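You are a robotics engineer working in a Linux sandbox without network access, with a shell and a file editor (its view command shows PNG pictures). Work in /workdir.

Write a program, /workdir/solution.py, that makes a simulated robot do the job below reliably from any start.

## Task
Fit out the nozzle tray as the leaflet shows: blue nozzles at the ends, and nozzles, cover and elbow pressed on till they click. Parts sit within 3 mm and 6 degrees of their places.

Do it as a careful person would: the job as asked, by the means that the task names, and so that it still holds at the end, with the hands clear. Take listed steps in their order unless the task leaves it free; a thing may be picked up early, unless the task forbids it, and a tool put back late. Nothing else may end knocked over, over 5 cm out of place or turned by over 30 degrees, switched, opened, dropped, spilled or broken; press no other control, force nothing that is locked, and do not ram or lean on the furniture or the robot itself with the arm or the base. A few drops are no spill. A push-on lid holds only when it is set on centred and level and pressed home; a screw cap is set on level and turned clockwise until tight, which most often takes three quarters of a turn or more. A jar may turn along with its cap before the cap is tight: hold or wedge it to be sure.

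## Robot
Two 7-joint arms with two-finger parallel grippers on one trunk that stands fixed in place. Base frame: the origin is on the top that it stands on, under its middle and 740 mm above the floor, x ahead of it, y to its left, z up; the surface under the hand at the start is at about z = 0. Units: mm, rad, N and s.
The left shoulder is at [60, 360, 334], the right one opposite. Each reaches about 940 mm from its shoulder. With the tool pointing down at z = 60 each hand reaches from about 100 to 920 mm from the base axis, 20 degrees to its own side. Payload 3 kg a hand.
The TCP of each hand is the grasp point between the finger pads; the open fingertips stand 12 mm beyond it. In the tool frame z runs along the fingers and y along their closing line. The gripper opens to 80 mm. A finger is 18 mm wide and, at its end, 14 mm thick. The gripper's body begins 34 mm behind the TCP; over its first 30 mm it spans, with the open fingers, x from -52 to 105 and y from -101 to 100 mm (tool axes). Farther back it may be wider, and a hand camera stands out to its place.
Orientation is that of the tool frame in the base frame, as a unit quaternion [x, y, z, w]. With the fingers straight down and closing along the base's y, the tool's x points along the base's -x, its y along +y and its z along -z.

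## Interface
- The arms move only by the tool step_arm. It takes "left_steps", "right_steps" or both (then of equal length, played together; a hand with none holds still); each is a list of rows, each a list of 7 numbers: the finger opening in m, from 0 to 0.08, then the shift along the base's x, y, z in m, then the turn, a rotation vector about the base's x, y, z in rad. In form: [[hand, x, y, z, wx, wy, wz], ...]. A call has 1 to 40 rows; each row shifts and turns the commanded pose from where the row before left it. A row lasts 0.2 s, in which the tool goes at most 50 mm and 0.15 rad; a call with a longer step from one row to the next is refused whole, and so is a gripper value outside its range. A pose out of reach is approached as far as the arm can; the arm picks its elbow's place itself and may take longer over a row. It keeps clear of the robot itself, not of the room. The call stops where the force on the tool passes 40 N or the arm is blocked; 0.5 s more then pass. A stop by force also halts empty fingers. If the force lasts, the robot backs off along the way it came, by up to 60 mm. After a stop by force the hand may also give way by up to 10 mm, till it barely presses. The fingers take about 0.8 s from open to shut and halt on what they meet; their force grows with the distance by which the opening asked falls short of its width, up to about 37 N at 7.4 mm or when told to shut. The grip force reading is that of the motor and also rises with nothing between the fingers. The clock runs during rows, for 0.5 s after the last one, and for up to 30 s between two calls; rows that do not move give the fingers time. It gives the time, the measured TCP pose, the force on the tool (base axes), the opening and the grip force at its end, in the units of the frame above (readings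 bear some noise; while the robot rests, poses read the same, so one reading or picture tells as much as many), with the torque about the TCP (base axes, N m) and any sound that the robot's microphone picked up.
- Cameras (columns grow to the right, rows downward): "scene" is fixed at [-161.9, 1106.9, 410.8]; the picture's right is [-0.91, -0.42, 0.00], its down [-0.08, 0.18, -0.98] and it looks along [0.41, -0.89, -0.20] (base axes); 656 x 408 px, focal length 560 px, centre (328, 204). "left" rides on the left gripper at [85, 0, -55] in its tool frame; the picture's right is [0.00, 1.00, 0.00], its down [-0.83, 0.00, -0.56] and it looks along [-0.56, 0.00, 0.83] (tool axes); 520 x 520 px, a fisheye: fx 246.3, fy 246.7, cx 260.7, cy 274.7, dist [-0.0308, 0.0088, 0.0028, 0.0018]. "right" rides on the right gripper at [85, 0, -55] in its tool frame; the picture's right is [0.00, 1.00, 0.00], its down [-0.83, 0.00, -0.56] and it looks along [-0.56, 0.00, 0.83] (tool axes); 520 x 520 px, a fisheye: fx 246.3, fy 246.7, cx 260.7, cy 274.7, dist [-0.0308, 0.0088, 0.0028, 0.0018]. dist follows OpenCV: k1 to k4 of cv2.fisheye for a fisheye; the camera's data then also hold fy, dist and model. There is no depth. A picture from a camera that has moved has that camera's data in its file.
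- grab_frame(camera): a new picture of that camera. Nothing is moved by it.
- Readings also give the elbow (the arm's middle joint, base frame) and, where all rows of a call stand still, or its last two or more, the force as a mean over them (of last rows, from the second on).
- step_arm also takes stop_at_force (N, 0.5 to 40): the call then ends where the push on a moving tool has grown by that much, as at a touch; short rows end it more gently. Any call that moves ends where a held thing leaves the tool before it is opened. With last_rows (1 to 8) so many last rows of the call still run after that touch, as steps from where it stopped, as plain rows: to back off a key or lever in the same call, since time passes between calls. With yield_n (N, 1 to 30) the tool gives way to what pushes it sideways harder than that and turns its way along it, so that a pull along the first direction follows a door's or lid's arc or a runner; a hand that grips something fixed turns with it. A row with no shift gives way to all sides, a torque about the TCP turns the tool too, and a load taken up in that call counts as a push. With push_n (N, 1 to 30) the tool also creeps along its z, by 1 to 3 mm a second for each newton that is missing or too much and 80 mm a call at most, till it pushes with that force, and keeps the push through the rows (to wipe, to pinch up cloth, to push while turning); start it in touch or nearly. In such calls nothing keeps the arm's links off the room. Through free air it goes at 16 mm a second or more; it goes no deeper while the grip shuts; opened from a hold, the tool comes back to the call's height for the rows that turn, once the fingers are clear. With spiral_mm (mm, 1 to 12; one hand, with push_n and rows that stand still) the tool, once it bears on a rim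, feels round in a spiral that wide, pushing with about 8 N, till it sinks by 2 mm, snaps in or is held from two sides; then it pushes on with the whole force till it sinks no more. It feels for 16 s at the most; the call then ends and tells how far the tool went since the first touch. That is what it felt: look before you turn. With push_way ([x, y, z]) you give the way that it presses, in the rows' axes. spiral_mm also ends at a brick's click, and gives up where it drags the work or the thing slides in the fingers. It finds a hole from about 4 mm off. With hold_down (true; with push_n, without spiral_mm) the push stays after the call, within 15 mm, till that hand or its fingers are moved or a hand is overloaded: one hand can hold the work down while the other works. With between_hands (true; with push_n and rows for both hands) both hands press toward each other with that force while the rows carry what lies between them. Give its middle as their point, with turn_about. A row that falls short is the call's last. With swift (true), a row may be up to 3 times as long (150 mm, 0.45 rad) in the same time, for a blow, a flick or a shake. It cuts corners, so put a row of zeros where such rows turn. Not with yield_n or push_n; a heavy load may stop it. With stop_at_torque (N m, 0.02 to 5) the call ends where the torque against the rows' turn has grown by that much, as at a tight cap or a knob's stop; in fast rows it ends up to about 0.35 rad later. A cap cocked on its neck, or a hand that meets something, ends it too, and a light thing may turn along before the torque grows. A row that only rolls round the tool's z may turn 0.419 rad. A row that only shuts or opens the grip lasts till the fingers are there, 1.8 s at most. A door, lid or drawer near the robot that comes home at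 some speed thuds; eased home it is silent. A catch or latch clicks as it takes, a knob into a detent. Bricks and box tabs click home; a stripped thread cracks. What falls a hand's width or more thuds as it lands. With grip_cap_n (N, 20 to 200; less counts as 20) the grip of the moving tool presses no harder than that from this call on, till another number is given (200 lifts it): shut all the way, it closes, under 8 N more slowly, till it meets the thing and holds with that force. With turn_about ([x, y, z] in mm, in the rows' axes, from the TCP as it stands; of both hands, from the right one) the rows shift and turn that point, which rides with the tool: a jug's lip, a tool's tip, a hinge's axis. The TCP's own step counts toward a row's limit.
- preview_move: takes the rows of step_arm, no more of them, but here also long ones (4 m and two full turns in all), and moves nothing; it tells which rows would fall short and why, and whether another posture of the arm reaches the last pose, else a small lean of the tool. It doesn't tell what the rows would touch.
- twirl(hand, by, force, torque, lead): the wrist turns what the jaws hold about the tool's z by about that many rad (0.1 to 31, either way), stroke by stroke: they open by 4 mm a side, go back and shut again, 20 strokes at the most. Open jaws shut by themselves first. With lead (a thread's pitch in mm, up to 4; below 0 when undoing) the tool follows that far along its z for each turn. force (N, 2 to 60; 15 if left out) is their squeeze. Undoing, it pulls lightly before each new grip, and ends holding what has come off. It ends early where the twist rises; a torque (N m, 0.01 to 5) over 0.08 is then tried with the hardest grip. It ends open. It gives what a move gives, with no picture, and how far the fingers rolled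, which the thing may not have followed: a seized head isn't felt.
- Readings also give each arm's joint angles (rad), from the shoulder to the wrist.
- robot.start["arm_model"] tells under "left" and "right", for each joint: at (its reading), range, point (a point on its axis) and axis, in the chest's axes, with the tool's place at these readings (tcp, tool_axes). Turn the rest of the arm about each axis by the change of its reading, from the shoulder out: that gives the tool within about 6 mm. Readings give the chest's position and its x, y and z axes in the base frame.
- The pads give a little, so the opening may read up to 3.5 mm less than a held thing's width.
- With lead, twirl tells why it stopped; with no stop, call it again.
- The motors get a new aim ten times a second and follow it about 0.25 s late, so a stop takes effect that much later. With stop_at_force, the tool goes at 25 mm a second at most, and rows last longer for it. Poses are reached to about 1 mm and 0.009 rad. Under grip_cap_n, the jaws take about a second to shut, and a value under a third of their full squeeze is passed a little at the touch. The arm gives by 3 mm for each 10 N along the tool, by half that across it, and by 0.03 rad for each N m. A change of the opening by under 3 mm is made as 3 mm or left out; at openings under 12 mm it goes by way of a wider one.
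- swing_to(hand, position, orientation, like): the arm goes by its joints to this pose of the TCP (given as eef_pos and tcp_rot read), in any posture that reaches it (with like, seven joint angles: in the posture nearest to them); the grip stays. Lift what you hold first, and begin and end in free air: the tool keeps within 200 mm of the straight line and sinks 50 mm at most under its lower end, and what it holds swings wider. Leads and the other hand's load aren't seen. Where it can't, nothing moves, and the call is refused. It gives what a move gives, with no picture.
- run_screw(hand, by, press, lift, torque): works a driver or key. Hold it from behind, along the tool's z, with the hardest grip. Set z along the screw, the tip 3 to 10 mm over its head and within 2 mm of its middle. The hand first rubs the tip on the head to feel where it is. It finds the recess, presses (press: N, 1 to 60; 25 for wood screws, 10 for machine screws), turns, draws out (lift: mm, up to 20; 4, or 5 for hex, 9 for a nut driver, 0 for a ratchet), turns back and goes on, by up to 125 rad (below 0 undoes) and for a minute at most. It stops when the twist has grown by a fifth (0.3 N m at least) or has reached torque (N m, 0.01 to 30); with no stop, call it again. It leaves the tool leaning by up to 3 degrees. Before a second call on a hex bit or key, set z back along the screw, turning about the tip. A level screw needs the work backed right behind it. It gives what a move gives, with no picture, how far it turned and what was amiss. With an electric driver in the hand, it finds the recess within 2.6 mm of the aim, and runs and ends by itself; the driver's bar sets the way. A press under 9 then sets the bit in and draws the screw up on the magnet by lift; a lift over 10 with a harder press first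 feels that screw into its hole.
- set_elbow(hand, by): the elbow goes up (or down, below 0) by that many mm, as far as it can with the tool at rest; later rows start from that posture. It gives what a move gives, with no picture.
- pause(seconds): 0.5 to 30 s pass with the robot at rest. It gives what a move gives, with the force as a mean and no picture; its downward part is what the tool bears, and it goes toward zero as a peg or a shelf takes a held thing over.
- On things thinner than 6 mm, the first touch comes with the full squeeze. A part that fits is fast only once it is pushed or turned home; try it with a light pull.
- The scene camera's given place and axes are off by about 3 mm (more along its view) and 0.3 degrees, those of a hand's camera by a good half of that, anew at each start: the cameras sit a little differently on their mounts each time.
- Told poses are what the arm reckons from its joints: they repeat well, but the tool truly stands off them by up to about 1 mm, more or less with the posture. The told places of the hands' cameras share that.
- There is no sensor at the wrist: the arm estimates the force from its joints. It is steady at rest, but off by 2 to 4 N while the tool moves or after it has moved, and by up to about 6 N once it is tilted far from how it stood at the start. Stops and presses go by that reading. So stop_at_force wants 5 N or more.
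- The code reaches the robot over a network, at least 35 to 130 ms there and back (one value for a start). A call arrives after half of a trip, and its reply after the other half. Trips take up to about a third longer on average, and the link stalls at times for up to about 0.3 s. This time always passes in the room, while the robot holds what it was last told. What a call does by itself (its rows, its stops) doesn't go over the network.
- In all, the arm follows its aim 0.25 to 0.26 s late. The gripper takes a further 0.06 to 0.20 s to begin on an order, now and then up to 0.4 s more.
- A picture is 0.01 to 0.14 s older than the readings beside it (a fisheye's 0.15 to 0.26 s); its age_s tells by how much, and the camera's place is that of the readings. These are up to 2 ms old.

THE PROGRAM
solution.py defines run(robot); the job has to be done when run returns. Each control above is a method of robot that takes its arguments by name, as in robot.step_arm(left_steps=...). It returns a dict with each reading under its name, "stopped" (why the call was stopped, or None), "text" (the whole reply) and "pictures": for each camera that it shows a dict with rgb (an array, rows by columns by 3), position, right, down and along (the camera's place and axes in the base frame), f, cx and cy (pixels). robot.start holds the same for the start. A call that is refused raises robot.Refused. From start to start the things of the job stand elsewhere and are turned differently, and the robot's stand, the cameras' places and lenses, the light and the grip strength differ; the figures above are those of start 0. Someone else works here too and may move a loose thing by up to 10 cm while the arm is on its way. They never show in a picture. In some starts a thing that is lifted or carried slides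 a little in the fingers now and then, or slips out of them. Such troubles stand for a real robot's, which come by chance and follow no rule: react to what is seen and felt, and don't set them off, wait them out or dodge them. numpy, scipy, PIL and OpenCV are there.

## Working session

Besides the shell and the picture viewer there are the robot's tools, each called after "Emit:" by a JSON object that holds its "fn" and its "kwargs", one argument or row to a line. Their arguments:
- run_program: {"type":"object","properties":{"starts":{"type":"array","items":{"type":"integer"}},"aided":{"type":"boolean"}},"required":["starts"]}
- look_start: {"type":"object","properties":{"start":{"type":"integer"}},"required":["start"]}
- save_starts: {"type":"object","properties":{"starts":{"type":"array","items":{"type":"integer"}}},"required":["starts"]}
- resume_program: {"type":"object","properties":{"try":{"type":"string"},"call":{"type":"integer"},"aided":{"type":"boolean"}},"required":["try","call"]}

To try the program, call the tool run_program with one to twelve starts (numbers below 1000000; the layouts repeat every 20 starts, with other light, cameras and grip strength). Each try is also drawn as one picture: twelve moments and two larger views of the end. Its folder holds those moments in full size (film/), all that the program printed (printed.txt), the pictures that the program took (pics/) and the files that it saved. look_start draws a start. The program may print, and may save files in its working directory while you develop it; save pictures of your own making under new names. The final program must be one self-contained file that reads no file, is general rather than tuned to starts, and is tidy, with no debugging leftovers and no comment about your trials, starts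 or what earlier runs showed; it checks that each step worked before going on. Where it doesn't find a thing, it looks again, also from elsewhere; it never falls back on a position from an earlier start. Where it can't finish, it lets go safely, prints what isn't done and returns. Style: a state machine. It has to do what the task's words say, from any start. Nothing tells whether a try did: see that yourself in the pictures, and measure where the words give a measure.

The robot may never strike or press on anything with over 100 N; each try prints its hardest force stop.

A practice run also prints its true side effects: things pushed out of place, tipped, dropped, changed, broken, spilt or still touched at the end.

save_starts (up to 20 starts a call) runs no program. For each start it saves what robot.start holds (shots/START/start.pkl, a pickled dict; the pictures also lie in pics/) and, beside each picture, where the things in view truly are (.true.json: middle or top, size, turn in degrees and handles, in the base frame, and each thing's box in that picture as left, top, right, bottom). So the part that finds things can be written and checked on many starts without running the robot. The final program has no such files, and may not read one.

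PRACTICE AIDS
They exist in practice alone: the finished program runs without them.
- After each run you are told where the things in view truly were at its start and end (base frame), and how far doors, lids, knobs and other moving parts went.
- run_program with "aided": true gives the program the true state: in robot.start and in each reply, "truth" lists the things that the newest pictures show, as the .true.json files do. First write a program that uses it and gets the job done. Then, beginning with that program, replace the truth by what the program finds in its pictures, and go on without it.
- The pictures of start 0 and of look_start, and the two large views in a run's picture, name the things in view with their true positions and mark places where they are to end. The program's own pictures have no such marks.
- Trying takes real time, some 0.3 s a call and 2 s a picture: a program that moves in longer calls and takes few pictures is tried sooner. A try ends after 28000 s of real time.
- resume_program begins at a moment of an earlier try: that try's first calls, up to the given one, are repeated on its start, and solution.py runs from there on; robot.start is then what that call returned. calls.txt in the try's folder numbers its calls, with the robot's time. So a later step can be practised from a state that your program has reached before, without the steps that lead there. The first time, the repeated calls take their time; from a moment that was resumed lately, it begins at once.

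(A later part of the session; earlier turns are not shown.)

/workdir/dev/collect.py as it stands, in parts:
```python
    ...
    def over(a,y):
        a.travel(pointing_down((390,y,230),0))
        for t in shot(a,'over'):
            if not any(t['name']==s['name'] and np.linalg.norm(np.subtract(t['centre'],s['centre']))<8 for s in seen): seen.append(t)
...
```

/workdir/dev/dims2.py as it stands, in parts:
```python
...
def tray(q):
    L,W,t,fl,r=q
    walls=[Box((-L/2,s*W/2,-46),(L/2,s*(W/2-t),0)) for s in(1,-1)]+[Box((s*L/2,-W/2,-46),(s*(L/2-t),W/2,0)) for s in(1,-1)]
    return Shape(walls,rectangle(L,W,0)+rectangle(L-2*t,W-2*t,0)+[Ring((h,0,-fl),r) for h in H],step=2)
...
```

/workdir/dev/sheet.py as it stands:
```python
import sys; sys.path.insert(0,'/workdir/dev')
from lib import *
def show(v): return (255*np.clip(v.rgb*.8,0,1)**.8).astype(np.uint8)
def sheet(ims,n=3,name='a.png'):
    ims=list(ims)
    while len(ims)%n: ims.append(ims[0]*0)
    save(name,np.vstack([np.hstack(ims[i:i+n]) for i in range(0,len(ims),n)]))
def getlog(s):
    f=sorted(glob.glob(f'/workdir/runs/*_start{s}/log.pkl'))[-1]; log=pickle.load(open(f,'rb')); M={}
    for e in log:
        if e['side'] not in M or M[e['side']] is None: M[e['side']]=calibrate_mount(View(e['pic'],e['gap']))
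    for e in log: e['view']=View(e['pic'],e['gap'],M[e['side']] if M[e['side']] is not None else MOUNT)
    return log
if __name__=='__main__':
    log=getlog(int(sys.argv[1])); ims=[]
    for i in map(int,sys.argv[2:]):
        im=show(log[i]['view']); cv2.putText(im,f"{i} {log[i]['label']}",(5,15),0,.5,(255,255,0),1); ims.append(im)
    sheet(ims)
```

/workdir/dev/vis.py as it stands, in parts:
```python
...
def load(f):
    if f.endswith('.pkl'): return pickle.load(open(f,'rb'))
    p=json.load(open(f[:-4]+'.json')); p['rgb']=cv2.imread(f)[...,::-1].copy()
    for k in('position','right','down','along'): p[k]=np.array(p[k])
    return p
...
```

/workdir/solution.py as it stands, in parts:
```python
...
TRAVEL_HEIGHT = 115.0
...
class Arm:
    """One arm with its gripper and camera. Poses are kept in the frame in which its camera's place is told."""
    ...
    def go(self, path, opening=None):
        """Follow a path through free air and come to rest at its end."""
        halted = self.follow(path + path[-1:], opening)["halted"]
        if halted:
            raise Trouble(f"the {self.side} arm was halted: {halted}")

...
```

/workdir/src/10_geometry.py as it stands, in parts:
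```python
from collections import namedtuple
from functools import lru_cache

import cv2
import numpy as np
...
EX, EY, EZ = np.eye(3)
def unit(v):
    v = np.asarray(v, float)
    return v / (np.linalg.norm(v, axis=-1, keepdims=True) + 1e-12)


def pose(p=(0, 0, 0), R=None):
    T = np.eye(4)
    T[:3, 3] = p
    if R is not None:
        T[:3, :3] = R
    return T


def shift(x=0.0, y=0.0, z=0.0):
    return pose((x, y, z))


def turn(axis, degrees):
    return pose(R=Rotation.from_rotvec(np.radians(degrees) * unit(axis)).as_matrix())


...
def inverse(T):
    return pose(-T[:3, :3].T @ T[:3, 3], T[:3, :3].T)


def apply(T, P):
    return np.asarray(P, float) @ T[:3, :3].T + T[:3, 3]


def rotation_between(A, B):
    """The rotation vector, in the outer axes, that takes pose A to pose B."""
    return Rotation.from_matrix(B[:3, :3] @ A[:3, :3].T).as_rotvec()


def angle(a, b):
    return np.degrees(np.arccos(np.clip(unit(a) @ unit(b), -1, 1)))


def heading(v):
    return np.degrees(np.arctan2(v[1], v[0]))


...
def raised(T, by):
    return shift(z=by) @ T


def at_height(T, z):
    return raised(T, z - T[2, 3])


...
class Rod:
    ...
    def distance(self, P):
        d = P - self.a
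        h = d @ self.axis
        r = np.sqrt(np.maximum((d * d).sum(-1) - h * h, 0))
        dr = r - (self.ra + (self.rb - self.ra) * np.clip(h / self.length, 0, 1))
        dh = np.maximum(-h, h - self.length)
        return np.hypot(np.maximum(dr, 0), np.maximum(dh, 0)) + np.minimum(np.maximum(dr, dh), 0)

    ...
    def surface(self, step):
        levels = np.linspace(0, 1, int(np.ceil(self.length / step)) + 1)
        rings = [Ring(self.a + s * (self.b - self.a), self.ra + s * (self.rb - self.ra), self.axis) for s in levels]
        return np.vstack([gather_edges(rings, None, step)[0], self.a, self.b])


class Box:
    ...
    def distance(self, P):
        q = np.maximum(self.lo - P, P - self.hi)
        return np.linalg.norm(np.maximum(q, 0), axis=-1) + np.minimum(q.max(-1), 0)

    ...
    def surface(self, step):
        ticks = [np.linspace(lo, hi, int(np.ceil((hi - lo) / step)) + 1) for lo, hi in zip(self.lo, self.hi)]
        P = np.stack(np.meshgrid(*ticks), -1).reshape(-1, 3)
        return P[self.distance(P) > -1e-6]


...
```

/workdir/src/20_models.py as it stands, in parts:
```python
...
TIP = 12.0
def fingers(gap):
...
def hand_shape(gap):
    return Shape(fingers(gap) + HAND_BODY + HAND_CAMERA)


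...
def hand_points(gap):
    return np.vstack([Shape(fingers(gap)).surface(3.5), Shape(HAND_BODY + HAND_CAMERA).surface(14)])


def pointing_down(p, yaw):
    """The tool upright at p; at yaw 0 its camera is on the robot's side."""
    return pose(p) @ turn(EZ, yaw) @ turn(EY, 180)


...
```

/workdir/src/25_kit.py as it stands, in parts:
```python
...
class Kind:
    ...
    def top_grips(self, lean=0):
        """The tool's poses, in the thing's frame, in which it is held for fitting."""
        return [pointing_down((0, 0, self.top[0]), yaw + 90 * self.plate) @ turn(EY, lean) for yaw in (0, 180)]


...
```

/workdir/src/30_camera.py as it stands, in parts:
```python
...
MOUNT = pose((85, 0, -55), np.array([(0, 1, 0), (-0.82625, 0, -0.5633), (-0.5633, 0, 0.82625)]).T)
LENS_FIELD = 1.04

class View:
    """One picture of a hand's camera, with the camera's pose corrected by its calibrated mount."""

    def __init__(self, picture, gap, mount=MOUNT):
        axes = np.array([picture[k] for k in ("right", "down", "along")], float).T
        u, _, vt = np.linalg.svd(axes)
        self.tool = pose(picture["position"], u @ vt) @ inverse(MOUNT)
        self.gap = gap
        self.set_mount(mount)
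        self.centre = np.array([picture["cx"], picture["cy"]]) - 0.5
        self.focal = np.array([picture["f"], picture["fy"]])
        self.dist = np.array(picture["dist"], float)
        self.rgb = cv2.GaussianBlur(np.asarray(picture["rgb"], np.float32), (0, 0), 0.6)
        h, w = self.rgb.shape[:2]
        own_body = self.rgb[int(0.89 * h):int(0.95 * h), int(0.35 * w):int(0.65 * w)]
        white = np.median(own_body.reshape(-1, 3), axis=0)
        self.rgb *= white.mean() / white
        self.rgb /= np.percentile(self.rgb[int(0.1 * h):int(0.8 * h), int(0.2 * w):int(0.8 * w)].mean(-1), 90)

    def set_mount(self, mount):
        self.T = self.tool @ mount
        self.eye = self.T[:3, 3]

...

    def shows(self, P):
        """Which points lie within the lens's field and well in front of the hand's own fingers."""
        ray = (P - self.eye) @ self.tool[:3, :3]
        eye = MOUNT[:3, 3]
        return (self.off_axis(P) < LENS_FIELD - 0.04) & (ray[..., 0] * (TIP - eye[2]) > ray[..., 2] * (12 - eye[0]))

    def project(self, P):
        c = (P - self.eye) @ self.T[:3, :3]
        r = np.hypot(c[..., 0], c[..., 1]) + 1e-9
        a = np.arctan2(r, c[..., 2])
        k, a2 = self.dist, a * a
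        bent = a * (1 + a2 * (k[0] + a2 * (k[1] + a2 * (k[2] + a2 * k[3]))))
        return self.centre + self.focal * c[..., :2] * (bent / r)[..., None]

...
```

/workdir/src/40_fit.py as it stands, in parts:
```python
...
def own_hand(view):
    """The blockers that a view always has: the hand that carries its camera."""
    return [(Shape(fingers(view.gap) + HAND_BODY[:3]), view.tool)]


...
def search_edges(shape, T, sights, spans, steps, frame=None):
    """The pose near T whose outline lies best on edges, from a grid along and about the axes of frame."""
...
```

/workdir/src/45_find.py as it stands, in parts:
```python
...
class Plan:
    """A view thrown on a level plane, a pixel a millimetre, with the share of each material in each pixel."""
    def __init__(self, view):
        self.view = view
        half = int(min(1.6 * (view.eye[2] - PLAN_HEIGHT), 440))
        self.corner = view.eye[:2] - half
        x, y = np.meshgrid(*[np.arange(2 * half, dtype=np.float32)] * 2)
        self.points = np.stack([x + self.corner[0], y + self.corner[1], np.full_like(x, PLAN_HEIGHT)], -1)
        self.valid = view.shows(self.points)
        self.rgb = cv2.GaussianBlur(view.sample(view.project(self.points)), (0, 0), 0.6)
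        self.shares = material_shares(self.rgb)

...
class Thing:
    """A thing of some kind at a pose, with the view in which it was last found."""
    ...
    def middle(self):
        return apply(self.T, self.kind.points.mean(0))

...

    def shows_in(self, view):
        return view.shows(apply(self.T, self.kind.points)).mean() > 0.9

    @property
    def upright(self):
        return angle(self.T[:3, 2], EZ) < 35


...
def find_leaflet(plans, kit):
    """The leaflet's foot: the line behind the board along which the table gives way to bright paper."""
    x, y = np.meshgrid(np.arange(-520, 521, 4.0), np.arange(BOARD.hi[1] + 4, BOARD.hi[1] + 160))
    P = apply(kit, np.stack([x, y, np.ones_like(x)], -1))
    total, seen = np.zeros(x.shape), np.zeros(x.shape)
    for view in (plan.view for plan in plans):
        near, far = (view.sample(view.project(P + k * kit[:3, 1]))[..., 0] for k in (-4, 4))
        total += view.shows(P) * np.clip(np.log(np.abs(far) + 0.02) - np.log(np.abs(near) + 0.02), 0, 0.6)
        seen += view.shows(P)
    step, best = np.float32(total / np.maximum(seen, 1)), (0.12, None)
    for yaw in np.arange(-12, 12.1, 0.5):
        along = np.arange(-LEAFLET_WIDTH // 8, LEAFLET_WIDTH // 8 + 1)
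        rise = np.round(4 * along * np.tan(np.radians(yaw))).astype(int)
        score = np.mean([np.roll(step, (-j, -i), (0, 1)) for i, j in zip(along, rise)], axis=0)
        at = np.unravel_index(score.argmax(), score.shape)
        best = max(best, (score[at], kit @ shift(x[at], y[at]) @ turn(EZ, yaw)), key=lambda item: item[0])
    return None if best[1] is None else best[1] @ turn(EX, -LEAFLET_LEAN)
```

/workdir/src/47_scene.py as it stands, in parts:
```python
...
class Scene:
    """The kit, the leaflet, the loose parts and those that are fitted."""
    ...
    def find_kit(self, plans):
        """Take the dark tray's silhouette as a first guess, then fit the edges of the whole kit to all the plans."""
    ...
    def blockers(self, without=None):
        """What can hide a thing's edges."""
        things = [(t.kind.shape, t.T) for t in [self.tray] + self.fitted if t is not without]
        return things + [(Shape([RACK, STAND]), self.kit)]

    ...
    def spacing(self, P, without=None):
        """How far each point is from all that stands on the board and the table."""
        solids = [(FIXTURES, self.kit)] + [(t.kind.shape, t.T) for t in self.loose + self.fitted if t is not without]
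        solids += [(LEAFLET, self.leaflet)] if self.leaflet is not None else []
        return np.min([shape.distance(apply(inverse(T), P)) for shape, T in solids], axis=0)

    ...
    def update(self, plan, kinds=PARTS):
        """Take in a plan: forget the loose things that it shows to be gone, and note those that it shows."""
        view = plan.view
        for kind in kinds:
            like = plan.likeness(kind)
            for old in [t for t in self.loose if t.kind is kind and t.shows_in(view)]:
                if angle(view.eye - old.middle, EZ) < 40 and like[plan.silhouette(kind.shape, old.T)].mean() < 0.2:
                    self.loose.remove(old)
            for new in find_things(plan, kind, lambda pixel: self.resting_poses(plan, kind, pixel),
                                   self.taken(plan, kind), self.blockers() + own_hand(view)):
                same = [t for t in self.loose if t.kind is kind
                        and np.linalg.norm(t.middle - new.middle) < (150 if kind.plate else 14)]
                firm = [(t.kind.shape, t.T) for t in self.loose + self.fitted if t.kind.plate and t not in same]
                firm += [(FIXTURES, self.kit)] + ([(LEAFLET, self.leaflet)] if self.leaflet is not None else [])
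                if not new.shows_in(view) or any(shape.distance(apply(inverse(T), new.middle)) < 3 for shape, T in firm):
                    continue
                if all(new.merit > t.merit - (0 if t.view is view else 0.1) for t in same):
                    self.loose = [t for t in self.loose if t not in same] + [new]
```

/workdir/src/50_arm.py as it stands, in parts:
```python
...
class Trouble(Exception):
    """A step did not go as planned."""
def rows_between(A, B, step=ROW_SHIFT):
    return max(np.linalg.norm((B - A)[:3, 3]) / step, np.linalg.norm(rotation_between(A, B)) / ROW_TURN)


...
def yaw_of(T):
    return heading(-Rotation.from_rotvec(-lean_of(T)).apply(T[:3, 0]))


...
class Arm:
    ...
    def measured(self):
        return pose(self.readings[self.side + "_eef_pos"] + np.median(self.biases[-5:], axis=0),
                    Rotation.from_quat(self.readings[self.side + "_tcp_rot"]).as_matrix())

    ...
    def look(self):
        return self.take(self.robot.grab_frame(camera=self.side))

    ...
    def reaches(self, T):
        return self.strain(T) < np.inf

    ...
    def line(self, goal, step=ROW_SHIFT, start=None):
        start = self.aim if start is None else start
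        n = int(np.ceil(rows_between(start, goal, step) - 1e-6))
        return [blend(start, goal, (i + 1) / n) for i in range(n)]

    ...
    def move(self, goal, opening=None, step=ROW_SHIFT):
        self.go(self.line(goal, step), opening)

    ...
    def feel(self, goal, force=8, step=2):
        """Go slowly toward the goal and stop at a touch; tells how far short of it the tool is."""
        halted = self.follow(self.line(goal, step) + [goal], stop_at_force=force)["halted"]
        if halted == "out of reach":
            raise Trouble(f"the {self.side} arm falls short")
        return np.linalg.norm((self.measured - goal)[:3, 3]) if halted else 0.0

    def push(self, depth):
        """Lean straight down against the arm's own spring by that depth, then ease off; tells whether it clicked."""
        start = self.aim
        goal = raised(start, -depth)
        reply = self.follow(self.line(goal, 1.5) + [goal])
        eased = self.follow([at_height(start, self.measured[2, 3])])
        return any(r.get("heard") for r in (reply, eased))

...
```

```bash
cd /workdir; python - <<'E'
s=open('src/10_geometry.py').read()
s=s.replace("from functools import lru_cache\n","from functools import lru_cache\nfrom itertools import product\n")
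open('src/10_geometry.py','w').write(s)
s=open('src/30_camera.py').read()
a=s.index("    def shows(self"); b=s.index("    def project")
s=s[:a]+s[b:]
s=s.replace('''class View:''','''def in_sight(tool, P):
    """Which points lie within the field of the tool's camera and well in front of its own fingers."""
    eye = MOUNT[:3, 3]
    ray = unit(apply(inverse(tool), P) - eye)
    return (ray @ MOUNT[:3, 2] > np.cos(LENS_FIELD - 0.04)) & (ray[..., 0] * (TIP - eye[2]) > ray[..., 2] * (12 - eye[0]))


class View:''')
s=s.replace("def __init__(self, picture, gap, mount=MOUNT):","def __init__(self, picture, gap):").replace("self.set_mount(mount)\n        self.centre","self.set_mount(MOUNT)\n        self.centre")
open('src/30_camera.py','w').write(s)
s=open('src/45_find.py').read()
s=s.replace("view.shows(self.points)","in_sight(view.tool, self.points)")
s=s.replace('''    def shows_in(self, view):
        return view.shows(apply(self.T, self.kind.points)).mean() > 0.9
''','''    def shows_from(self, tool):
        return in_sight(tool, apply(self.T, self.kind.points)).mean() > 0.9
''')
s=s.replace("view.shows(P)","in_sight(view.tool, P)")
open('src/45_find.py','w').write(s)
s=open('src/47_scene.py').read()
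s=s.replace("shows_in(view)","shows_from(view.tool)")
open('src/47_scene.py','w').write(s)
s=open('dev/sheet.py').read()
s=s.replace("""    for e in log: e['view']=View(e['pic'],e['gap'],M[e['side']] if M[e['side']] is not None else MOUNT)""","""    for e in log:
        e['view']=View(e['pic'],e['gap']); e['view'].set_mount(M[e['side']] if M[e['side']] is not None else MOUNT)""")
open('dev/sheet.py','w').write(s)
E
cat > src/55_plan.py <<'E'

# ---------------------------------------------------------------- choosing grips and poses by their cost

RELEASE = 4.5
HAND_OVER_COST, LAY_DOWN_COST = 1.0, 7.0
MIDDLE = np.array([390.0, 0.0, 125.0])

Choice = namedtuple("Choice", "cost pose")
Grip = namedtuple("Grip", "cost arm tool opening width")
NO_CHOICE = Choice(np.inf, None)


def cheapest(choices):
    return min(choices, key=lambda choice: choice.cost, default=NO_CHOICE)


def tightness(room):
    return 3 * max(0.0, 3.5 - room)


def ways_to_take(thing):
    """The ways to take a thing from above: cost, tool pose, and the thing's width between the pads."""
    kind, T = thing.kind, thing.T
    if thing.upright:
        if angle(T[:3, 2], EZ) < 6:
            T = pose(T[:3, 3]) @ turn(EZ, heading(T[:3, 0]))
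        for yaw, lean in product([t for t in kind.turns if t < 180], (0, 15, -15)):
            for grip in kind.top_grips(lean):
                yield abs(lean) / 3, T @ turn(EZ, yaw) @ grip, kind.top[1]
        return
    yaw, deep = heading(T[:3, 2]), kind.width / 2 - 2
    for (along, width), flip, lean, bite in product(kind.sides, (0, 180), (0, 15, -15, -30), (deep, 0.6 * deep)):
        tool = pointing_down(apply(T, (0, 0, along)), yaw + flip) @ turn(EY, lean) @ shift(z=bite - TIP)
        yield abs(lean) / 15 + (bite < deep) + (width == kind.width), tool, width
    low, high = kind.points[:, 2].min(), kind.points[:, 2].max()
    for flip, aside in product((90, 270), (0, 3, -3, 6, -6)):
        tool = pointing_down(apply(T, (0, 0, (low + high) / 2)), yaw + flip) @ shift(aside, 0, deep - TIP)
        yield 1 + abs(aside) / 3, tool, high - low


class Planner:
    """Chooses how to take, pass on, lay down and fit a part. A hold is a part's pose in its holder's tool frame."""

    def __init__(self, scene, arms):
        self.scene, self.arms = scene, arms
        self.chance = np.random.default_rng(0)

    def other(self, arm):
        return self.arms[self.arms[0] is arm]

    def picking(self, step, thing, variety=0.0):
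        """The best grip on a thing, counting what has to follow from it; variety brings other grips into play."""
        grips = []
        for cost, tool, width in ways_to_take(thing):
            strains = [(arm.strain(tool), arm) for arm in self.arms]
            if min(strain for strain, _ in strains) < np.inf:
                for margin, extra in ((12, 0), (7, 1)):
                    total = cost + extra + tightness(self.scene.room(tool, width + margin))
                    total += variety * self.chance.random()
                    grips += [Grip(total + strain, arm, tool, width + margin, width) for strain, arm in strains]
        best = Grip(np.inf, None, None, 0, 0)
        for grip in sorted(grips, key=lambda grip: grip.cost):
            if grip.cost >= best.cost:
                break
            hold = inverse(grip.tool) @ thing.T
            rest = min(self.fitting(step, grip.arm, hold).cost, self.taking(step, grip.arm, hold, grip.width).cost,
                       LAY_DOWN_COST)
            best = cheapest([best, grip._replace(cost=grip.cost + rest)])
        return best

    def fitting(self, step, arm, hold):
        """The seat's pose, of those that leave the part the same, in which this arm fits it best."""
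        best = NO_CHOICE
        if angle(hold[:3, 2], -EZ) < 28:
            for yaw in step.kind.turns:
                tool = self.scene.seat(step) @ turn(EZ, yaw) @ inverse(hold)
                strain = arm.strain(tool)
                if strain < best.cost:
                    room = self.scene.room(tool, step.kind.top[1] + RELEASE)
                    best = cheapest([best, Choice(strain + tightness(room) / 3, turn(EZ, yaw))])
        return best

    @staticmethod
    def meeting(giver, hold):
        """Where the giver holds a part out, top first, so that both hands lean alike."""
        lean = angle(hold[:3, 2], -EZ) / 2
        return pointing_down(MIDDLE + 50 * giver.sign * EY, -90 * giver.sign) @ turn(EY, -lean)

    def taking(self, step, giver, hold, width):
        """The top grip in which the other hand best takes the part over."""
        choices, taker = [], self.other(giver)
        if hold[0, 2] < -0.7:
            for grip in step.kind.top_grips():
                cost = HAND_OVER_COST + taker.strain(self.meeting(giver, hold) @ hold @ grip)
                room = hand_shape(width).distance(apply(hold @ grip, hand_points(step.kind.top[1] + 12))).min()
                if cost < np.inf and room > 1.5:
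                    choices.append(Choice(cost + tightness(room) + self.fitting(step, taker, inverse(grip)).cost, grip))
        return cheapest(choices)

    def laying(self, kind, arm, hold, rest):
        """A free place on the board, handy for both arms, for a part that rests with the tilt of pose rest."""
        kit, choices = self.scene.kit, []
        rest = pose(R=rest[:3, :3])
        rest = raised(rest, BOARD_TOP - apply(rest, kind.points)[:, 2].min())
        outline = apply(rest, kind.points[::3])
        wanted = 12 if kind.plate else 32
        spots = apply(kit, [(x, y, 0) for x in range(-320, 321, 20) for y in range(70, 211, 20)])
        for spot, yaw in product(spots[self.scene.spacing(spots + 20 * EZ) > wanted / 2 + 8], ROUND):
            T = pose(spot) @ turn(EZ, yaw) @ rest
            cost = np.linalg.norm((spot - MIDDLE)[:2]) / 100
            if angle(T[:3, 2], EZ) > 45:
                cost += max(0, abs(heading(T[:3, 2])) - 30) / 10
            choices.append(Choice(cost, T))
        best = NO_CHOICE
        for cost, T in sorted(choices, key=lambda choice: choice.cost):
            if cost >= best.cost:
                break
            P = apply(T @ inverse(rest), outline)
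            inner = apply(inverse(kit), P)
            if np.all((BOARD.lo + 12 < inner)[:, :2] & (inner < BOARD.hi - 12)[:, :2]):
                cost += arm.strain(T @ inverse(hold))
                if cost < best.cost:
                    cost += max(0, wanted - self.scene.spacing(P).min()) * 8 / wanted
                    best = cheapest([best, Choice(cost + tightness(self.scene.room(T @ inverse(hold), 45)), T)])
        return best

    def viewing(self, arm, p, yaw, heights, thing=None):
        """A pose of the tool from which its camera looks down on point p and, if one is given, on all of a thing."""
        choices = []
        for z, turned, back in product(heights, range(-180, 180, 30), (60, 30, 0)):
            T = pointing_down((p[0], p[1], z), yaw + turned) @ shift(-back)
            choices.append(Choice((z - heights[0]) / 20 + abs(turned) / 45 + (60 - back) / 30 + arm.strain(T), T))
        for choice in sorted(choices, key=lambda choice: choice.cost):
            if choice.cost < np.inf and (thing is None or thing.shows_from(choice.pose)):
                if self.scene.kit is None or self.scene.room(choice.pose, 80) > 12:
                    return choice
        return NO_CHOICE
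E
cat > src/60_job.py <<'E'

# ---------------------------------------------------------------- the job

HOVER = 42
MOST_TROUBLES = 10
LOOKOUTS = [(320, 0), (320, 250), (320, -250), (320, 480), (320, -480), (460, 130), (460, -130), (460, 400),
            (460, -400), (140, 0), (160, 220), (160, -220), (160, 560), (160, -560), (360, 680), (360, -680)]


class Job:
    """A state machine: each state is a method that does its work, checks it, and returns the next state."""

    def __init__(self, robot):
        readings = dict(robot.start)
        self.robot, self.scene = robot, Scene()
        self.left, self.right = self.arms = [Arm(robot, side, readings) for side in ("left", "right")]
        self.planner = Planner(self.scene, self.arms)
        self.steps, self.troubles, self.lookouts = list(STEPS), 0, list(LOOKOUTS)
        self.part = self.grip = None
        self.holder = self.hold = self.held_gap = None
        self.seat_turn, self.views, self.clicked = None, [], False

    def run(self):
        state = self.survey
        while state:
            try:
                state = state()
            except (Trouble, self.robot.Refused) as trouble:
                print(f"{self.step.kind.name if self.steps else 'end'}: {trouble}")
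                self.troubles += 1
                if state == self.finish:
                    break
                state = self.recover if self.troubles < MOST_TROUBLES else self.finish
        print("Not done: " + ", ".join(step.kind.name for step in self.steps) if self.steps else "The tray is fitted out.")

    # ---- helpers

    @property
    def step(self):
        return self.steps[0]

    def travel(self, arm, goal, opening=None, alone=True):
        """Take an arm to a pose, turning well in front of the leaflet; if alone, the other arm goes home first."""
        other = self.planner.other(arm)
        if alone and rows_between(other.aim, other.home) > 0.1:
            self.travel(other, other.home, alone=False)
        limit = np.inf
        if self.scene.leaflet is not None:
            foot = min(apply(self.scene.leaflet, (x, 0, 0))[0] for x in (-LEAFLET_WIDTH / 2, LEAFLET_WIDTH / 2))
            limit = foot - (115 if arm is self.holder and self.part.kind.plate else 55)
        arm.travel(goal, opening, limit)

    def holding(self):
        return self.holder is not None and abs(self.holder.gap - self.held_gap) < 0.45 * self.held_gap

    def check_hold(self):
        if not self.holding():
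            raise Trouble("it has slipped out of the fingers")

    def close_on(self, arm, width, T):
        """Shut the fingers on the part, which is at pose T, and make this arm its holder."""
        gap = arm.grip(0)
        if not width - 3.5 < gap < width + 2:
            raise Trouble(f"the fingers closed to {gap:.1f} mm, not on {width:.0f} mm")
        self.holder, self.held_gap, self.hold = arm, gap, inverse(arm.measured) @ T
        self.hold[1, 3] -= apply(self.hold, (0, 0, inverse(self.hold)[2, 3]))[1]

    def let_go(self):
        arm, self.holder = self.holder, None
        arm.grip(arm.gap + RELEASE + 0.7)
        return arm

    def sight(self, view, without=None):
        """A view with all that can hide a thing's edges in it."""
        held = [(self.part.kind.shape, view.tool @ self.hold)] if self.holder and without is not self.part else []
        return view, self.scene.blockers(without) + own_hand(view) + held

    def find_in_hand(self, view):
        """Measure the hold anew, for a part may have slid or turned between the pads."""
        shape, sights = self.part.kind.shape, [self.sight(view, self.part)]
        T = search_edges(shape, view.tool @ self.hold, sights, (4, 0, 5, 0, 9, 0), (1, 1, 1, 1, 3, 1), view.tool)
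        if len(self.part.kind.turns) < 3:
            T = search_edges(shape, T, sights, (0, 0, 0, 0, 0, 15), (1, 1, 1, 1, 1, 0.3 if self.part.kind.plate else 2), T)
        fit = fit_edges(shape, T, sights, (1.5, 0.4, 1.5, 0.7, 2, 4), view.tool)
        if fit.support < 0.3:
            raise Trouble("it is not made out in the hand")
        self.hold = inverse(view.tool) @ fit.T

    def find_base(self, views):
        """Measure anew what the step's part goes on, for the tray has some play."""
        base = self.scene.base(self.step)
        sights = [self.sight(view, base) for view in views]
        T = search_edges(base.kind.shape, base.T, sights, (3, 3, 0, 0, 0, 0), (1,) * 6)
        fit = fit_edges(base.kind.shape, T, sights, (2, 2, 1, 0.3, 0.3, 1), reaches=(3, 2, 1.5))
        if fit.support < 0.3:
            raise Trouble(f"the {base.kind.name} is not made out")
        base.T = fit.T

    def seat_tool(self):
        """The holder's pose when the part is in its seat."""
        return self.scene.seat(self.step) @ self.seat_turn @ inverse(self.hold)

    def look_over(self, p):
        """Look down on a point with the arm that does it best; None if neither can."""
        choices = [(self.planner.viewing(arm, p, 0, (190, 260)), arm) for arm in self.arms]
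        choice, arm = min(choices, key=lambda item: item[0].cost + 0.001 * np.linalg.norm(item[1].shoulder[:2] - p[:2]))
        if choice.pose is not None:
            self.travel(arm, choice.pose, 80)
            return Plan(arm.look())

    # ---- states: finding

    def survey(self):
        plans = []
        for arm, y in ((self.right, -190), (self.right, -420), (self.left, 40), (self.left, 270)):
            self.travel(arm, pointing_down((390, y, 230), 0), 80)
            plans.append(Plan(arm.look()))
        self.scene.find_kit(plans)
        while self.scene.kit is None and self.lookouts:
            plans += filter(None, [self.look_over(self.lookouts.pop(0))])
            self.scene.find_kit(plans[-3:])
        if self.scene.kit is None:
            print("The tray is nowhere to be seen.")
            return self.finish
        for plan in plans:
            self.scene.update(plan)
        return self.choose

    def choose(self):
        """Decide on the part for the next step, and on the arm that takes it."""
        if not self.steps:
            return self.finish
        things = [t for t in self.scene.loose if t.kind is self.step.kind]
        choices = [(self.planner.picking(self.step, t), t) for t in things]
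        choices = [(grip, t) for grip, t in choices if grip.arm]
        if not choices:
            return self.search
        self.grip, self.part = min(choices, key=lambda item: item[0].cost + 60 * max(0, 0.66 - item[1].score))
        return self.inspect

    def search(self):
        if not self.lookouts:
            print(f"No {self.step.kind.name} is to be seen within reach.")
            return self.finish
        plan = self.look_over(self.lookouts.pop(0))
        if plan:
            self.scene.update(plan)
        return self.choose

    def inspect(self):
        """Find the part and its neighbours anew from close by, and settle the grip."""
        arm, old = self.grip.arm, self.part
        viewpoint = self.planner.viewing(arm, old.middle, yaw_of(self.grip.tool), (105, 150, 200), old).pose
        if viewpoint is None:
            return self.approach
        self.travel(arm, viewpoint, 50)
        view = arm.look()
        self.scene.loose.remove(old)
        self.scene.update(Plan(view))
        fresh = [t for t in self.scene.loose if t.kind is old.kind and t.view is view and t.score > 0.55]
        self.part = min(fresh, key=lambda t: np.linalg.norm(t.middle - old.middle), default=old)
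        if self.part is old or np.linalg.norm(self.part.middle - old.middle) > 30:
            self.lookouts = [old.middle] + LOOKOUTS
            raise Trouble("it is not where it was seen")
        self.grip = self.planner.picking(self.step, self.part, variety=min(self.troubles, 4))
        return self.approach if self.grip.arm else self.choose

    # ---- states: taking

    def approach(self):
        """Hover over the part, see that it is still there, and correct the grip."""
        arm, part = self.grip.arm, self.part
        self.travel(arm, raised(self.grip.tool, HOVER), self.grip.opening)
        sights = [self.sight(arm.look())]
        T = search_edges(part.kind.shape, part.T, sights, (3, 3, 0, 0, 0, 0), (1,) * 6)
        fit = fit_edges(part.kind.shape, T, sights, (1.5, 1.5, 0.6, 1, 1, 3), reaches=(3, 2, 1.5))
        if fit.support < 0.42:
            raise Trouble("it is not under the hand")
        moved = fit.T @ inverse(part.T)
        tool = pose(apply(moved, self.grip.tool[:3, 3])) @ turn(EZ, heading(moved[:3, 0])) @ pose(R=self.grip.tool[:3, :3])
        self.grip, part.T = self.grip._replace(tool=tool), fit.T
        return self.pick

    def pick(self):
        arm, tool = self.grip.arm, self.grip.tool
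        arm.move(raised(tool, HOVER - 8))
        short = arm.feel(tool, step=3)
        if short > 3:
            raise Trouble(f"the fingers met something {short:.0f} mm early")
        if short:
            arm.move(raised(arm.aim, 1.5))
        self.close_on(arm, self.grip.width, self.part.T)
        self.scene.loose.remove(self.part)
        arm.move(raised(arm.aim, 30), step=10)
        self.check_hold()
        return self.route

    def route(self):
        """The holder fits the part itself, passes it on, or lays it down for a better grip."""
        ways = ((self.planner.fitting(self.step, self.holder, self.hold).cost, self.present),
                (self.planner.taking(self.step, self.holder, self.hold, self.held_gap).cost, self.hand_over),
                (LAY_DOWN_COST + 3, self.lay_down))
        return min(ways, key=lambda way: way[0])[1]

    def hand_over(self):
        giver, kind = self.holder, self.part.kind
        taker = self.planner.other(giver)
        meeting = self.planner.meeting(giver, self.hold)
        grip = self.planner.taking(self.step, giver, self.hold, self.held_gap).pose
        self.travel(giver, upright(meeting))
        giver.move(meeting)
        self.check_hold()
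        T = giver.measured @ self.hold
        self.travel(taker, T @ grip @ shift(z=-150), kind.top[1] + 16, alone=False)
        taker.move(T @ grip @ shift(z=-32), step=30)
        view = taker.look()
        sights = [(view, own_hand(view) + [(hand_shape(giver.gap), meeting)])]
        T = search_edges(kind.shape, T, sights, (6, 2, 5, 0, 15, 0), (1.5, 1, 1.25, 1, 5, 1), meeting)
        fit = fit_edges(kind.shape, T, sights, (2, 1.5, 2, 6, 3, 1.5), meeting)
        self.check_hold()
        if fit.support < 0.35:
            raise Trouble("it is not made out in the other hand")
        taker.move(fit.T @ grip @ shift(z=-20))
        if taker.feel(fit.T @ grip, step=3) > 2:
            raise Trouble("the taking hand met something early")
        self.close_on(taker, kind.top[1], fit.T)
        giver.grip(giver.gap + 12)
        giver.move(giver.aim @ shift(z=-80), step=20)
        self.travel(giver, giver.home, alone=False)
        taker.move(upright(taker.aim))
        self.check_hold()
        return self.route

    def lay_down(self):
        arm = self.holder
        T = self.planner.laying(self.part.kind, arm, self.hold, self.part.T).pose
        if T is None:
            raise Trouble("there is no free place for it")
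        tool = T @ inverse(self.hold)
        self.travel(arm, raised(tool, 15))
        self.check_hold()
        arm.feel(raised(tool, -1))
        self.let_go()
        arm.move(raised(arm.aim, 30), step=10)
        self.scene.loose.append(Thing(self.part.kind, T, self.part.view))
        return self.choose

    # ---- states: fitting

    def present(self):
        """Bring the part over its seat, measuring both on the way down."""
        arm = self.holder
        self.seat_turn = self.planner.fitting(self.step, arm, self.hold).pose
        above = at_height(self.seat_tool(), TRAVEL_HEIGHT)
        aside = pose(-35 * unit(above[:3, 0] * (1, 1, 0))) @ above
        self.travel(arm, aside if arm.reaches(aside) else above)
        self.views = []
        for height in (self.step.depth + 8, self.step.depth + 4):
            self.check_hold()
            self.views.append(arm.look())
            self.find_in_hand(self.views[-1])
            self.find_base(self.views)
            goal = raised(self.seat_tool(), height)
            arm.go(arm.line(at_height(goal, arm.aim[2, 3])) + arm.line(goal, 15, at_height(goal, arm.aim[2, 3])))
        return self.insert

    def insert(self):
        arm, tool = self.holder, self.seat_tool()
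        short = arm.feel(raised(tool, -1), step=1.5) - 1
        if short > 2.5:
            arm.follow([arm.aim] * 3, push_n=10, spiral_mm=4)
            short = arm.feel(at_height(arm.aim, tool[2, 3] - 1), step=1.5) - 1
        self.check_hold()
        if short > 2.5:
            raise Trouble(f"it sticks {short:.0f} mm above its seat")
        self.clicked = self.step.clicks and arm.push(6)
        self.part.T = self.scene.seat(self.step) @ self.seat_turn
        self.let_go()
        arm.move(raised(arm.aim, 24), step=6)
        self.grip = self.grip._replace(arm=arm, tool=tool)
        return self.press if self.step.clicks and not self.clicked else self.check

    def press(self):
        """Press the part home with the shut fingertips, harder each time, till it clicks."""
        arm = self.grip.arm
        top = apply(self.part.T, (0, 0, self.part.kind.points[:, 2].max()))
        tool = pose(top, self.grip.tool[:3, :3]) @ shift(z=-TIP)
        self.travel(arm, raised(tool, 16), 0)
        arm.feel(raised(tool, -3), step=1.5)
        for depth in (8, 11, 14):
            self.clicked = self.clicked or arm.push(depth)
        arm.move(raised(tool, 16))
        return self.check

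    def check(self):
        """See that the part sits in its seat."""
        arm, step = self.grip.arm, self.step
        self.travel(arm, at_height(upright(arm.aim), max(100, self.part.T[2, 3] + 60)), 50)
        view = arm.look()
        self.scene.fitted.append(self.part)
        self.find_base([view])
        seat = self.scene.seat(step) @ self.seat_turn
        sights = [self.sight(view, self.part)]
        fit = fit_edges(step.kind.shape, seat, sights, (1, 1, 2, 1, 1, 5), reaches=(4, 3, 2, 1.5))
        off = inverse(seat) @ fit.T
        if fit.support < 0.4 or np.linalg.norm(off[:3, 3]) > 2.5 or np.linalg.norm(rotation_between(seat, fit.T)) > np.radians(6):
            self.scene.fitted.remove(self.part)
            raise Trouble("it does not sit in its seat")
        self.part.T = fit.T @ inverse(self.seat_turn)
        self.steps.pop(0)
        self.troubles, self.lookouts, self.part = 0, list(LOOKOUTS), None
        return self.choose

    # ---- states: troubles and the end

    def recover(self):
        """Get the hands into free air, then go on with what is still held or look for the part again."""
        if self.holder and not self.holding():
            self.lookouts, self.holder = [self.holder.aim[:3, 3]] + LOOKOUTS, None
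        for arm in self.arms:
            if arm is not self.holder and rows_between(arm.aim, arm.home) > 0.1:
                arm.grip(max(arm.opening, arm.gap + RELEASE))
                arm.move(arm.aim @ shift(z=-45), step=10)
        if self.scene.kit is None:
            return self.survey
        if self.holder:
            self.holder.move(raised(self.holder.aim, 30), step=10)
            return self.route
        return self.choose

    def finish(self):
        """Set down what is still held, and take the hands clear."""
        if self.holder and self.holding():
            self.part.T = self.holder.aim @ self.hold
            self.lay_down()
        for arm in self.arms:
            self.travel(arm, arm.home, alone=False)


def run(robot):
    Job(robot).run()
E
cat > dev/trace.py <<'E'


# ======== dev tracing
import pickle, time, sys
_LOG=[]; _OUT=open('trace.txt','w'); _TRUTH=[None]; _JOB=[None]
def tp(*a): print(*a,file=_OUT,flush=True)
def _f(T):
    return f"{np.round(T[:3,3],1)} r{np.round(np.degrees(Rotation.from_matrix(T[:3,:3]).as_rotvec()),1)}"
def _wrap_state(name):
    f=getattr(Job,name)
    def g(self):
        t=time.process_time(); tp(f"== {name} [{self.steps[0].kind.name if self.steps else ''}] t={self.left.readings['time_s']} call={_CALLS[0]}")
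        try: r=f(self)
        except Exception as e: tp('   !!',type(e).__name__,e); raise
        finally: _dump()
        if name in('choose','inspect') and self.grip and self.grip.arm and self.part:
            g_=self.grip; tp(f"   part {self.part.middle.round(1)} up={self.part.upright} sc={self.part.score:.2f} grip {g_.arm.side} cost {g_.cost:.1f} w{g_.width} o{g_.opening} at {g_.tool[:3,3].round(1)} yaw {yaw_of(g_.tool):.0f} lean {angle(g_.tool[:3,2],-EZ):.0f} room {self.scene.room(g_.tool,g_.opening):.1f} cpu {time.process_time()-t:.1f}")
        return r
    g.__name__=name; setattr(Job,name,g)
for _n in 'survey choose search inspect approach pick route hand_over lay_down present insert press check recover finish'.split(): _wrap_state(_n)
_CALLS=[0]; _SAVED=[0]
def _dump():
    with open('views.pkl','ab') as f:
        while _LOG: pickle.dump(_LOG.pop(0),f)
_take=Arm.take
def take(self,reply):
    v=_take(self,reply); v.index=_SAVED[0]; _SAVED[0]+=1; j=_JOB[0]
    _LOG.append(dict(side=self.side,pic=reply['pictures'][self.side],gap=self.gap,mount=self.mount,truth=reply.get('truth'),label=sys._getframe(2).f_code.co_name,
        hold=None if not j or j.holder is None else j.hold.copy(),part=None if not j or not j.part else (j.part.kind.name,j.part.T.copy()),
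        kit=j and j.scene.kit,leaflet=j and j.scene.leaflet,tray=j and j.scene.tray and j.scene.tray.T,loose=j and [(t.kind.name,t.T,t.score) for t in j.scene.loose],fitted=j and [(t.kind.name,t.T) for t in j.scene.fitted]))
    _TRUTH[0]=reply.get('truth'); tp(f"   view {v.index} {self.side} {_LOG[-1]['label']} tool {v.tool[:3,3].round(1)} aimerr {(v.tool-self.aim)[:3,3].round(1) if hasattr(self,'aim') else ''}")
    return v
Arm.take=take
_fit=fit_edges
_NM={id(NOZZLE):'drip',id(CONE):'cone',id(ELBOW):'elbow',id(LINER):'liner',id(COVER):'cover',id(EMPTY_TRAY.shape):'nozzle tray'}
def fit_edges(shape,T,*a,**k):
    r=_fit(shape,T,*a,**k); who=sys._getframe(1).f_code.co_name
    if who not in('find_things','calibrate_mount'):
        s=''
        if _TRUTH[0] and id(shape) in _NM:
            P=shape.surface(10); c=apply(r.T,(P.min(0)+P.max(0))/2); c=c if shape is not ELBOW else apply(r.T,(10,0,6))
            ts=[t for t in _TRUTH[0] if _NM[id(shape)] in t['name']]
            if ts:
                t=min(ts,key=lambda t:np.linalg.norm(c-t['centre'])); s=f" ERR {(c-t['centre']).round(1)} tilt {angle(r.T[:3,2],EZ):.1f}/{t['tilt']} yaw {heading(r.T[:3,0]):.1f}/{t['yaw']}"
        tp(f"   fit {who} {_NM.get(id(shape))} sup {r.support:.2f} at {r.T[:3,3].round(1)} d {(r.T-T)[:3,3].round(1)}{s}")
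    return r
_fih=Job.find_in_hand
def find_in_hand(self,view):
    old=self.hold; _fih(self,view); d=self.hold@inverse(old); tp('   hold',self.hold[:3,3].round(1),'change',(self.hold-old)[:3,3].round(1),np.degrees(rotation_between(old,self.hold)).round(1))
Job.find_in_hand=find_in_hand
_follow=Arm.follow
def follow(self,path,opening=None,**o):
    r=_follow(self,path,opening,**o); who=sys._getframe(1).f_code.co_name
    if who!='go' or r['halted'] or r.get('heard'):
        tp(f"   {who} {self.side} {o or ''} at {self.measured[:3,3].round(1)} goal {path[-1][:3,3].round(1)} F {r[self.side+'_ft_force']} gap {self.gap} {r.get('heard') or ''} {(r['halted'] or '')[:110]}", r['text'][-300:] if 'spiral_mm' in o else '')
    return r
Arm.follow=follow
class _Counting:
    def __init__(s,r): s.r=r; s.start=r.start; s.Refused=r.Refused
    def __getattr__(s,n):
        _CALLS[0]+=1; return getattr(s.r,n)
def run(robot):
    np.set_printoptions(suppress=True)
    j=Job(_Counting(robot)); _JOB[0]=j; j.run(); _dump()
E
dev/build.sh dev/trace.py; cat > dev/tplan.py <<'E'
from tfind import *
class FA(Arm):
    def __init__(s,side):
        s.side=side; s.sign=1 if side=='left' else -1; s.shoulder=np.array([60.,s.sign*360,334]); s.unreached=[]
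for s in map(int,sys.argv[1:]):
    f=f'/tmp/scene{s}.pkl'
    if not os.path.exists(f):
        log=getlog(s); plans=[Plan(e['view']) for e in log[2:6]]; sc=Scene(); sc.find_kit(plans)
        for p in plans: sc.update(p)
        pickle.dump((sc.kit,sc.leaflet,[(t.kind.name,t.T,t.score) for t in sc.loose]),open(f,'wb'))
    sc=Scene(); sc.kit,sc.leaflet,L=pickle.load(open(f,'rb')); sc.tray=Thing(EMPTY_TRAY,sc.kit); K={k.name:k for k in PARTS}
    sc.loose=[Thing(K[n],T,None,x) for n,T,x in L if x>.6]; pl=Planner(sc,[FA('left'),FA('right')]); print('start',s)
    for st in STEPS:
        t0=time.time(); ch=[(pl.picking(st,t),t) for t in sc.loose if t.kind is st.kind]; g,t=min(ch,key=lambda x:x[0].cost); dt=time.time()-t0
        if g.arm is None: print('  NONE',st.kind.name); continue
        h=inverse(g.tool)@t.T; a,b=pl.fitting(st,g.arm,h),pl.taking(st,g.arm,h,g.width); room=sc.room(g.tool,g.opening); sc.loose.remove(t); x=''
        if min(a.cost,b.cost)>10: t0=time.time(); c=pl.laying(st.kind,g.arm,h,t.T); x=f'lay {c.cost:.1f} {c.pose[:3,3].round()} {time.time()-t0:.1f}s'
        elif a.cost<b.cost: x=f'yaw {yaw_of(sc.seat(st)@a.pose@inverse(h)):.0f}'
        print(f"  {st.kind.name[:5]} {t.middle.round()} {g.arm.side[0]} c{g.cost:.1f} w{g.width} o{g.opening} yaw {yaw_of(g.tool):.0f} lean {angle(g.tool[:3,2],-EZ):.0f} room {room:.1f} fit {a.cost:.1f} take {b.cost:.1f} {dt:.1f}s {x}")
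        sc.fitted.append(Thing(st.kind,sc.seat(st)))
E
cd dev; python tplan.py 21 27 36
```

```text
start 21
  liner [441.  79.  22.] l c0.4 w13.6 o25.6 yaw -0 lean 0 room 3.7 fit 0.2 take inf 0.1s yaw -180
  white [341.  68.  28.] l c0.1 w16 o28 yaw -90 lean 0 room 5.9 fit 0.1 take inf 2.7s yaw -150
  white [388. -19.  20.] l c8.1 w30.0 o42.0 yaw -136 lean 0 room 3.8 fit inf take inf 1.3s lay 2.4 [440.  50.  20.] 0.3s
  white [357. 236.  19.] l c11.8 w30.0 o42.0 yaw 9 lean 0 room 3.0 fit inf take inf 0.9s lay 0.5 [420.  30.  20.] 0.2s
  white [312. 107.  20.] r c16.9 w30.0 o37.0 yaw 161 lean 0 room 1.6 fit inf take inf 0.4s lay 0.5 [420.  30.  20.] 0.2s
  blue  [379. 185.  20.] r c7.3 w16 o28 yaw 152 lean 15 room 4.1 fit inf take 4.2 2.7s 
  blue  [367.  34.  20.] r c15.1 w30.0 o37.0 yaw 164 lean 0 room 2.2 fit inf take inf 0.4s lay 0.3 [400.  30.  20.] 0.2s
  cone [506. -20.  14.] r c45.8 w22.0 o34.0 yaw 23 lean 0 room -8.4 fit inf take inf 0.8s lay 2.5 [400.  50.  26.] 0.3s
  cover [ 439. -299.   18.] r c0.3 w24 o36 yaw -0 lean 0 room 3.8 fit 0.2 take inf 0.1s yaw -180
  elbow [ 377. -400.   21.] r c2.3 w12 o24 yaw 8 lean 0 room 3.9 fit inf take 1.3 0.4s 
start 27
  liner [441.  79.  22.] l c0.4 w13.6 o25.6 yaw -0 lean 0 room 3.7 fit 0.2 take inf 0.1s yaw -180
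  white [272. 378.   8.] r c1.9 w8 o20 yaw 45 lean 0 room 3.6 fit inf take 1.3 4.3s 
  white [387.  40.  20.] r c11.9 w16 o28 yaw 82 lean 0 room 1.1 fit inf take 3.5 3.7s 
  white [311. 132.  20.] r c23.1 w16 o23 yaw -172 lean 0 room -2.2 fit inf take 3.9 3.0s 
  white [366. -22.  20.] r c36.2 w8 o20 yaw 97 lean 30 room -7.1 fit inf take 1.3 0.9s 
  blue  [385. 167.  20.] r c6.8 w8 o15 yaw 120 lean 0 room 3.0 fit inf take 4.2 3.0s 
  blue  [365.  10.  20.] r c42.8 w8 o20 yaw 58 lean 0 room -9.0 fit inf take 4.2 1.0s 
  cone [381. -76.  26.] l c8.2 w22.0 o34.0 yaw -178 lean 0 room 4.1 fit inf take inf 0.9s lay 2.4 [382. -90.  26.] 0.3s
  cover [ 463. -299.   17.] r c0.4 w24 o36 yaw -4 lean 0 room 3.8 fit 0.2 take inf 0.1s yaw -180
  elbow [ 329. -379.   21.] l c4.4 w12 o24 yaw -7 lean 15 room 3.5 fit inf take 1.2 0.4s 
start 36
  liner [439. -19.  22.] l c0.4 w13.6 o25.6 yaw -0 lean 0 room 3.7 fit 0.2 take inf 0.1s yaw -180
  white [340. 154.  20.] l c2.5 w8 o20 yaw -4 lean 0 room 3.6 fit inf take 1.4 3.6s 
  white [377. -30.  20.] r c15.6 w30.0 o37.0 yaw 145 lean 0 room 2.0 fit inf take inf 2.5s lay 0.2 [400.  -9.  20.] 0.1s
  white [ 381. -107.   20.] l c24.9 w30.0 o37.0 yaw -140 lean 0 room -1.4 fit inf take inf 1.5s lay 0.1 [400.  -9.  20.] 0.1s
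  white [314.  60.  20.] r c38.8 w8 o20 yaw -133 lean 0 room -8.6 fit inf take 1.3 0.8s 
  blue  [340. -75.  29.] l c3.3 w16 o28 yaw -30 lean 0 room 5.8 fit 3.1 take inf 14.6s yaw -120
  blue  [368.  98.  20.] r c4.4 w8 o20 yaw 168 lean 0 room 3.6 fit inf take 4.2 2.9s 
  cone [ 332. -411.   22.] r c7.8 w28 o40 yaw 90 lean 0 room 4.1 fit inf take inf 1.2s lay 0.1 [400.  -9.  12.] 0.2s
  cover [ 442. -401.   17.] r c7.1 w24 o36 yaw 0 lean 0 room 3.8 fit inf take inf 0.1s lay 3.0 [ 401. -289.   23.] 4.1s
  elbow [ 355. -490.   21.] r c2.4 w12 o24 yaw 54 lean 0 room 3.9 fit inf take 1.3 0.5s 
```

```bash
cd /workdir/dev; cat > top.py <<'E'
from tfind import *
# top views of the scenes from the near views
ims=[]
for s in map(int,sys.argv[1:]):
    log=getlog(s)
    sc=Scene(); sc.kit,sc.leaflet,L=pickle.load(open(f'/tmp/scene{s}.pkl','rb')); sc.tray=Thing(EMPTY_TRAY,sc.kit)
    for e in log[6:]:
        if 'near' in e['label'] and ('cone' in e['label'] or 'drip' in e['label']):
            print(s,len(ims),e['label'],e['view'].eye.round())
            ims.append(show(e['view'])[40:300,130:390])
sheet(ims,7)
E
python top.py 21 27 36 >/dev/null
```

```text
(no output)
```

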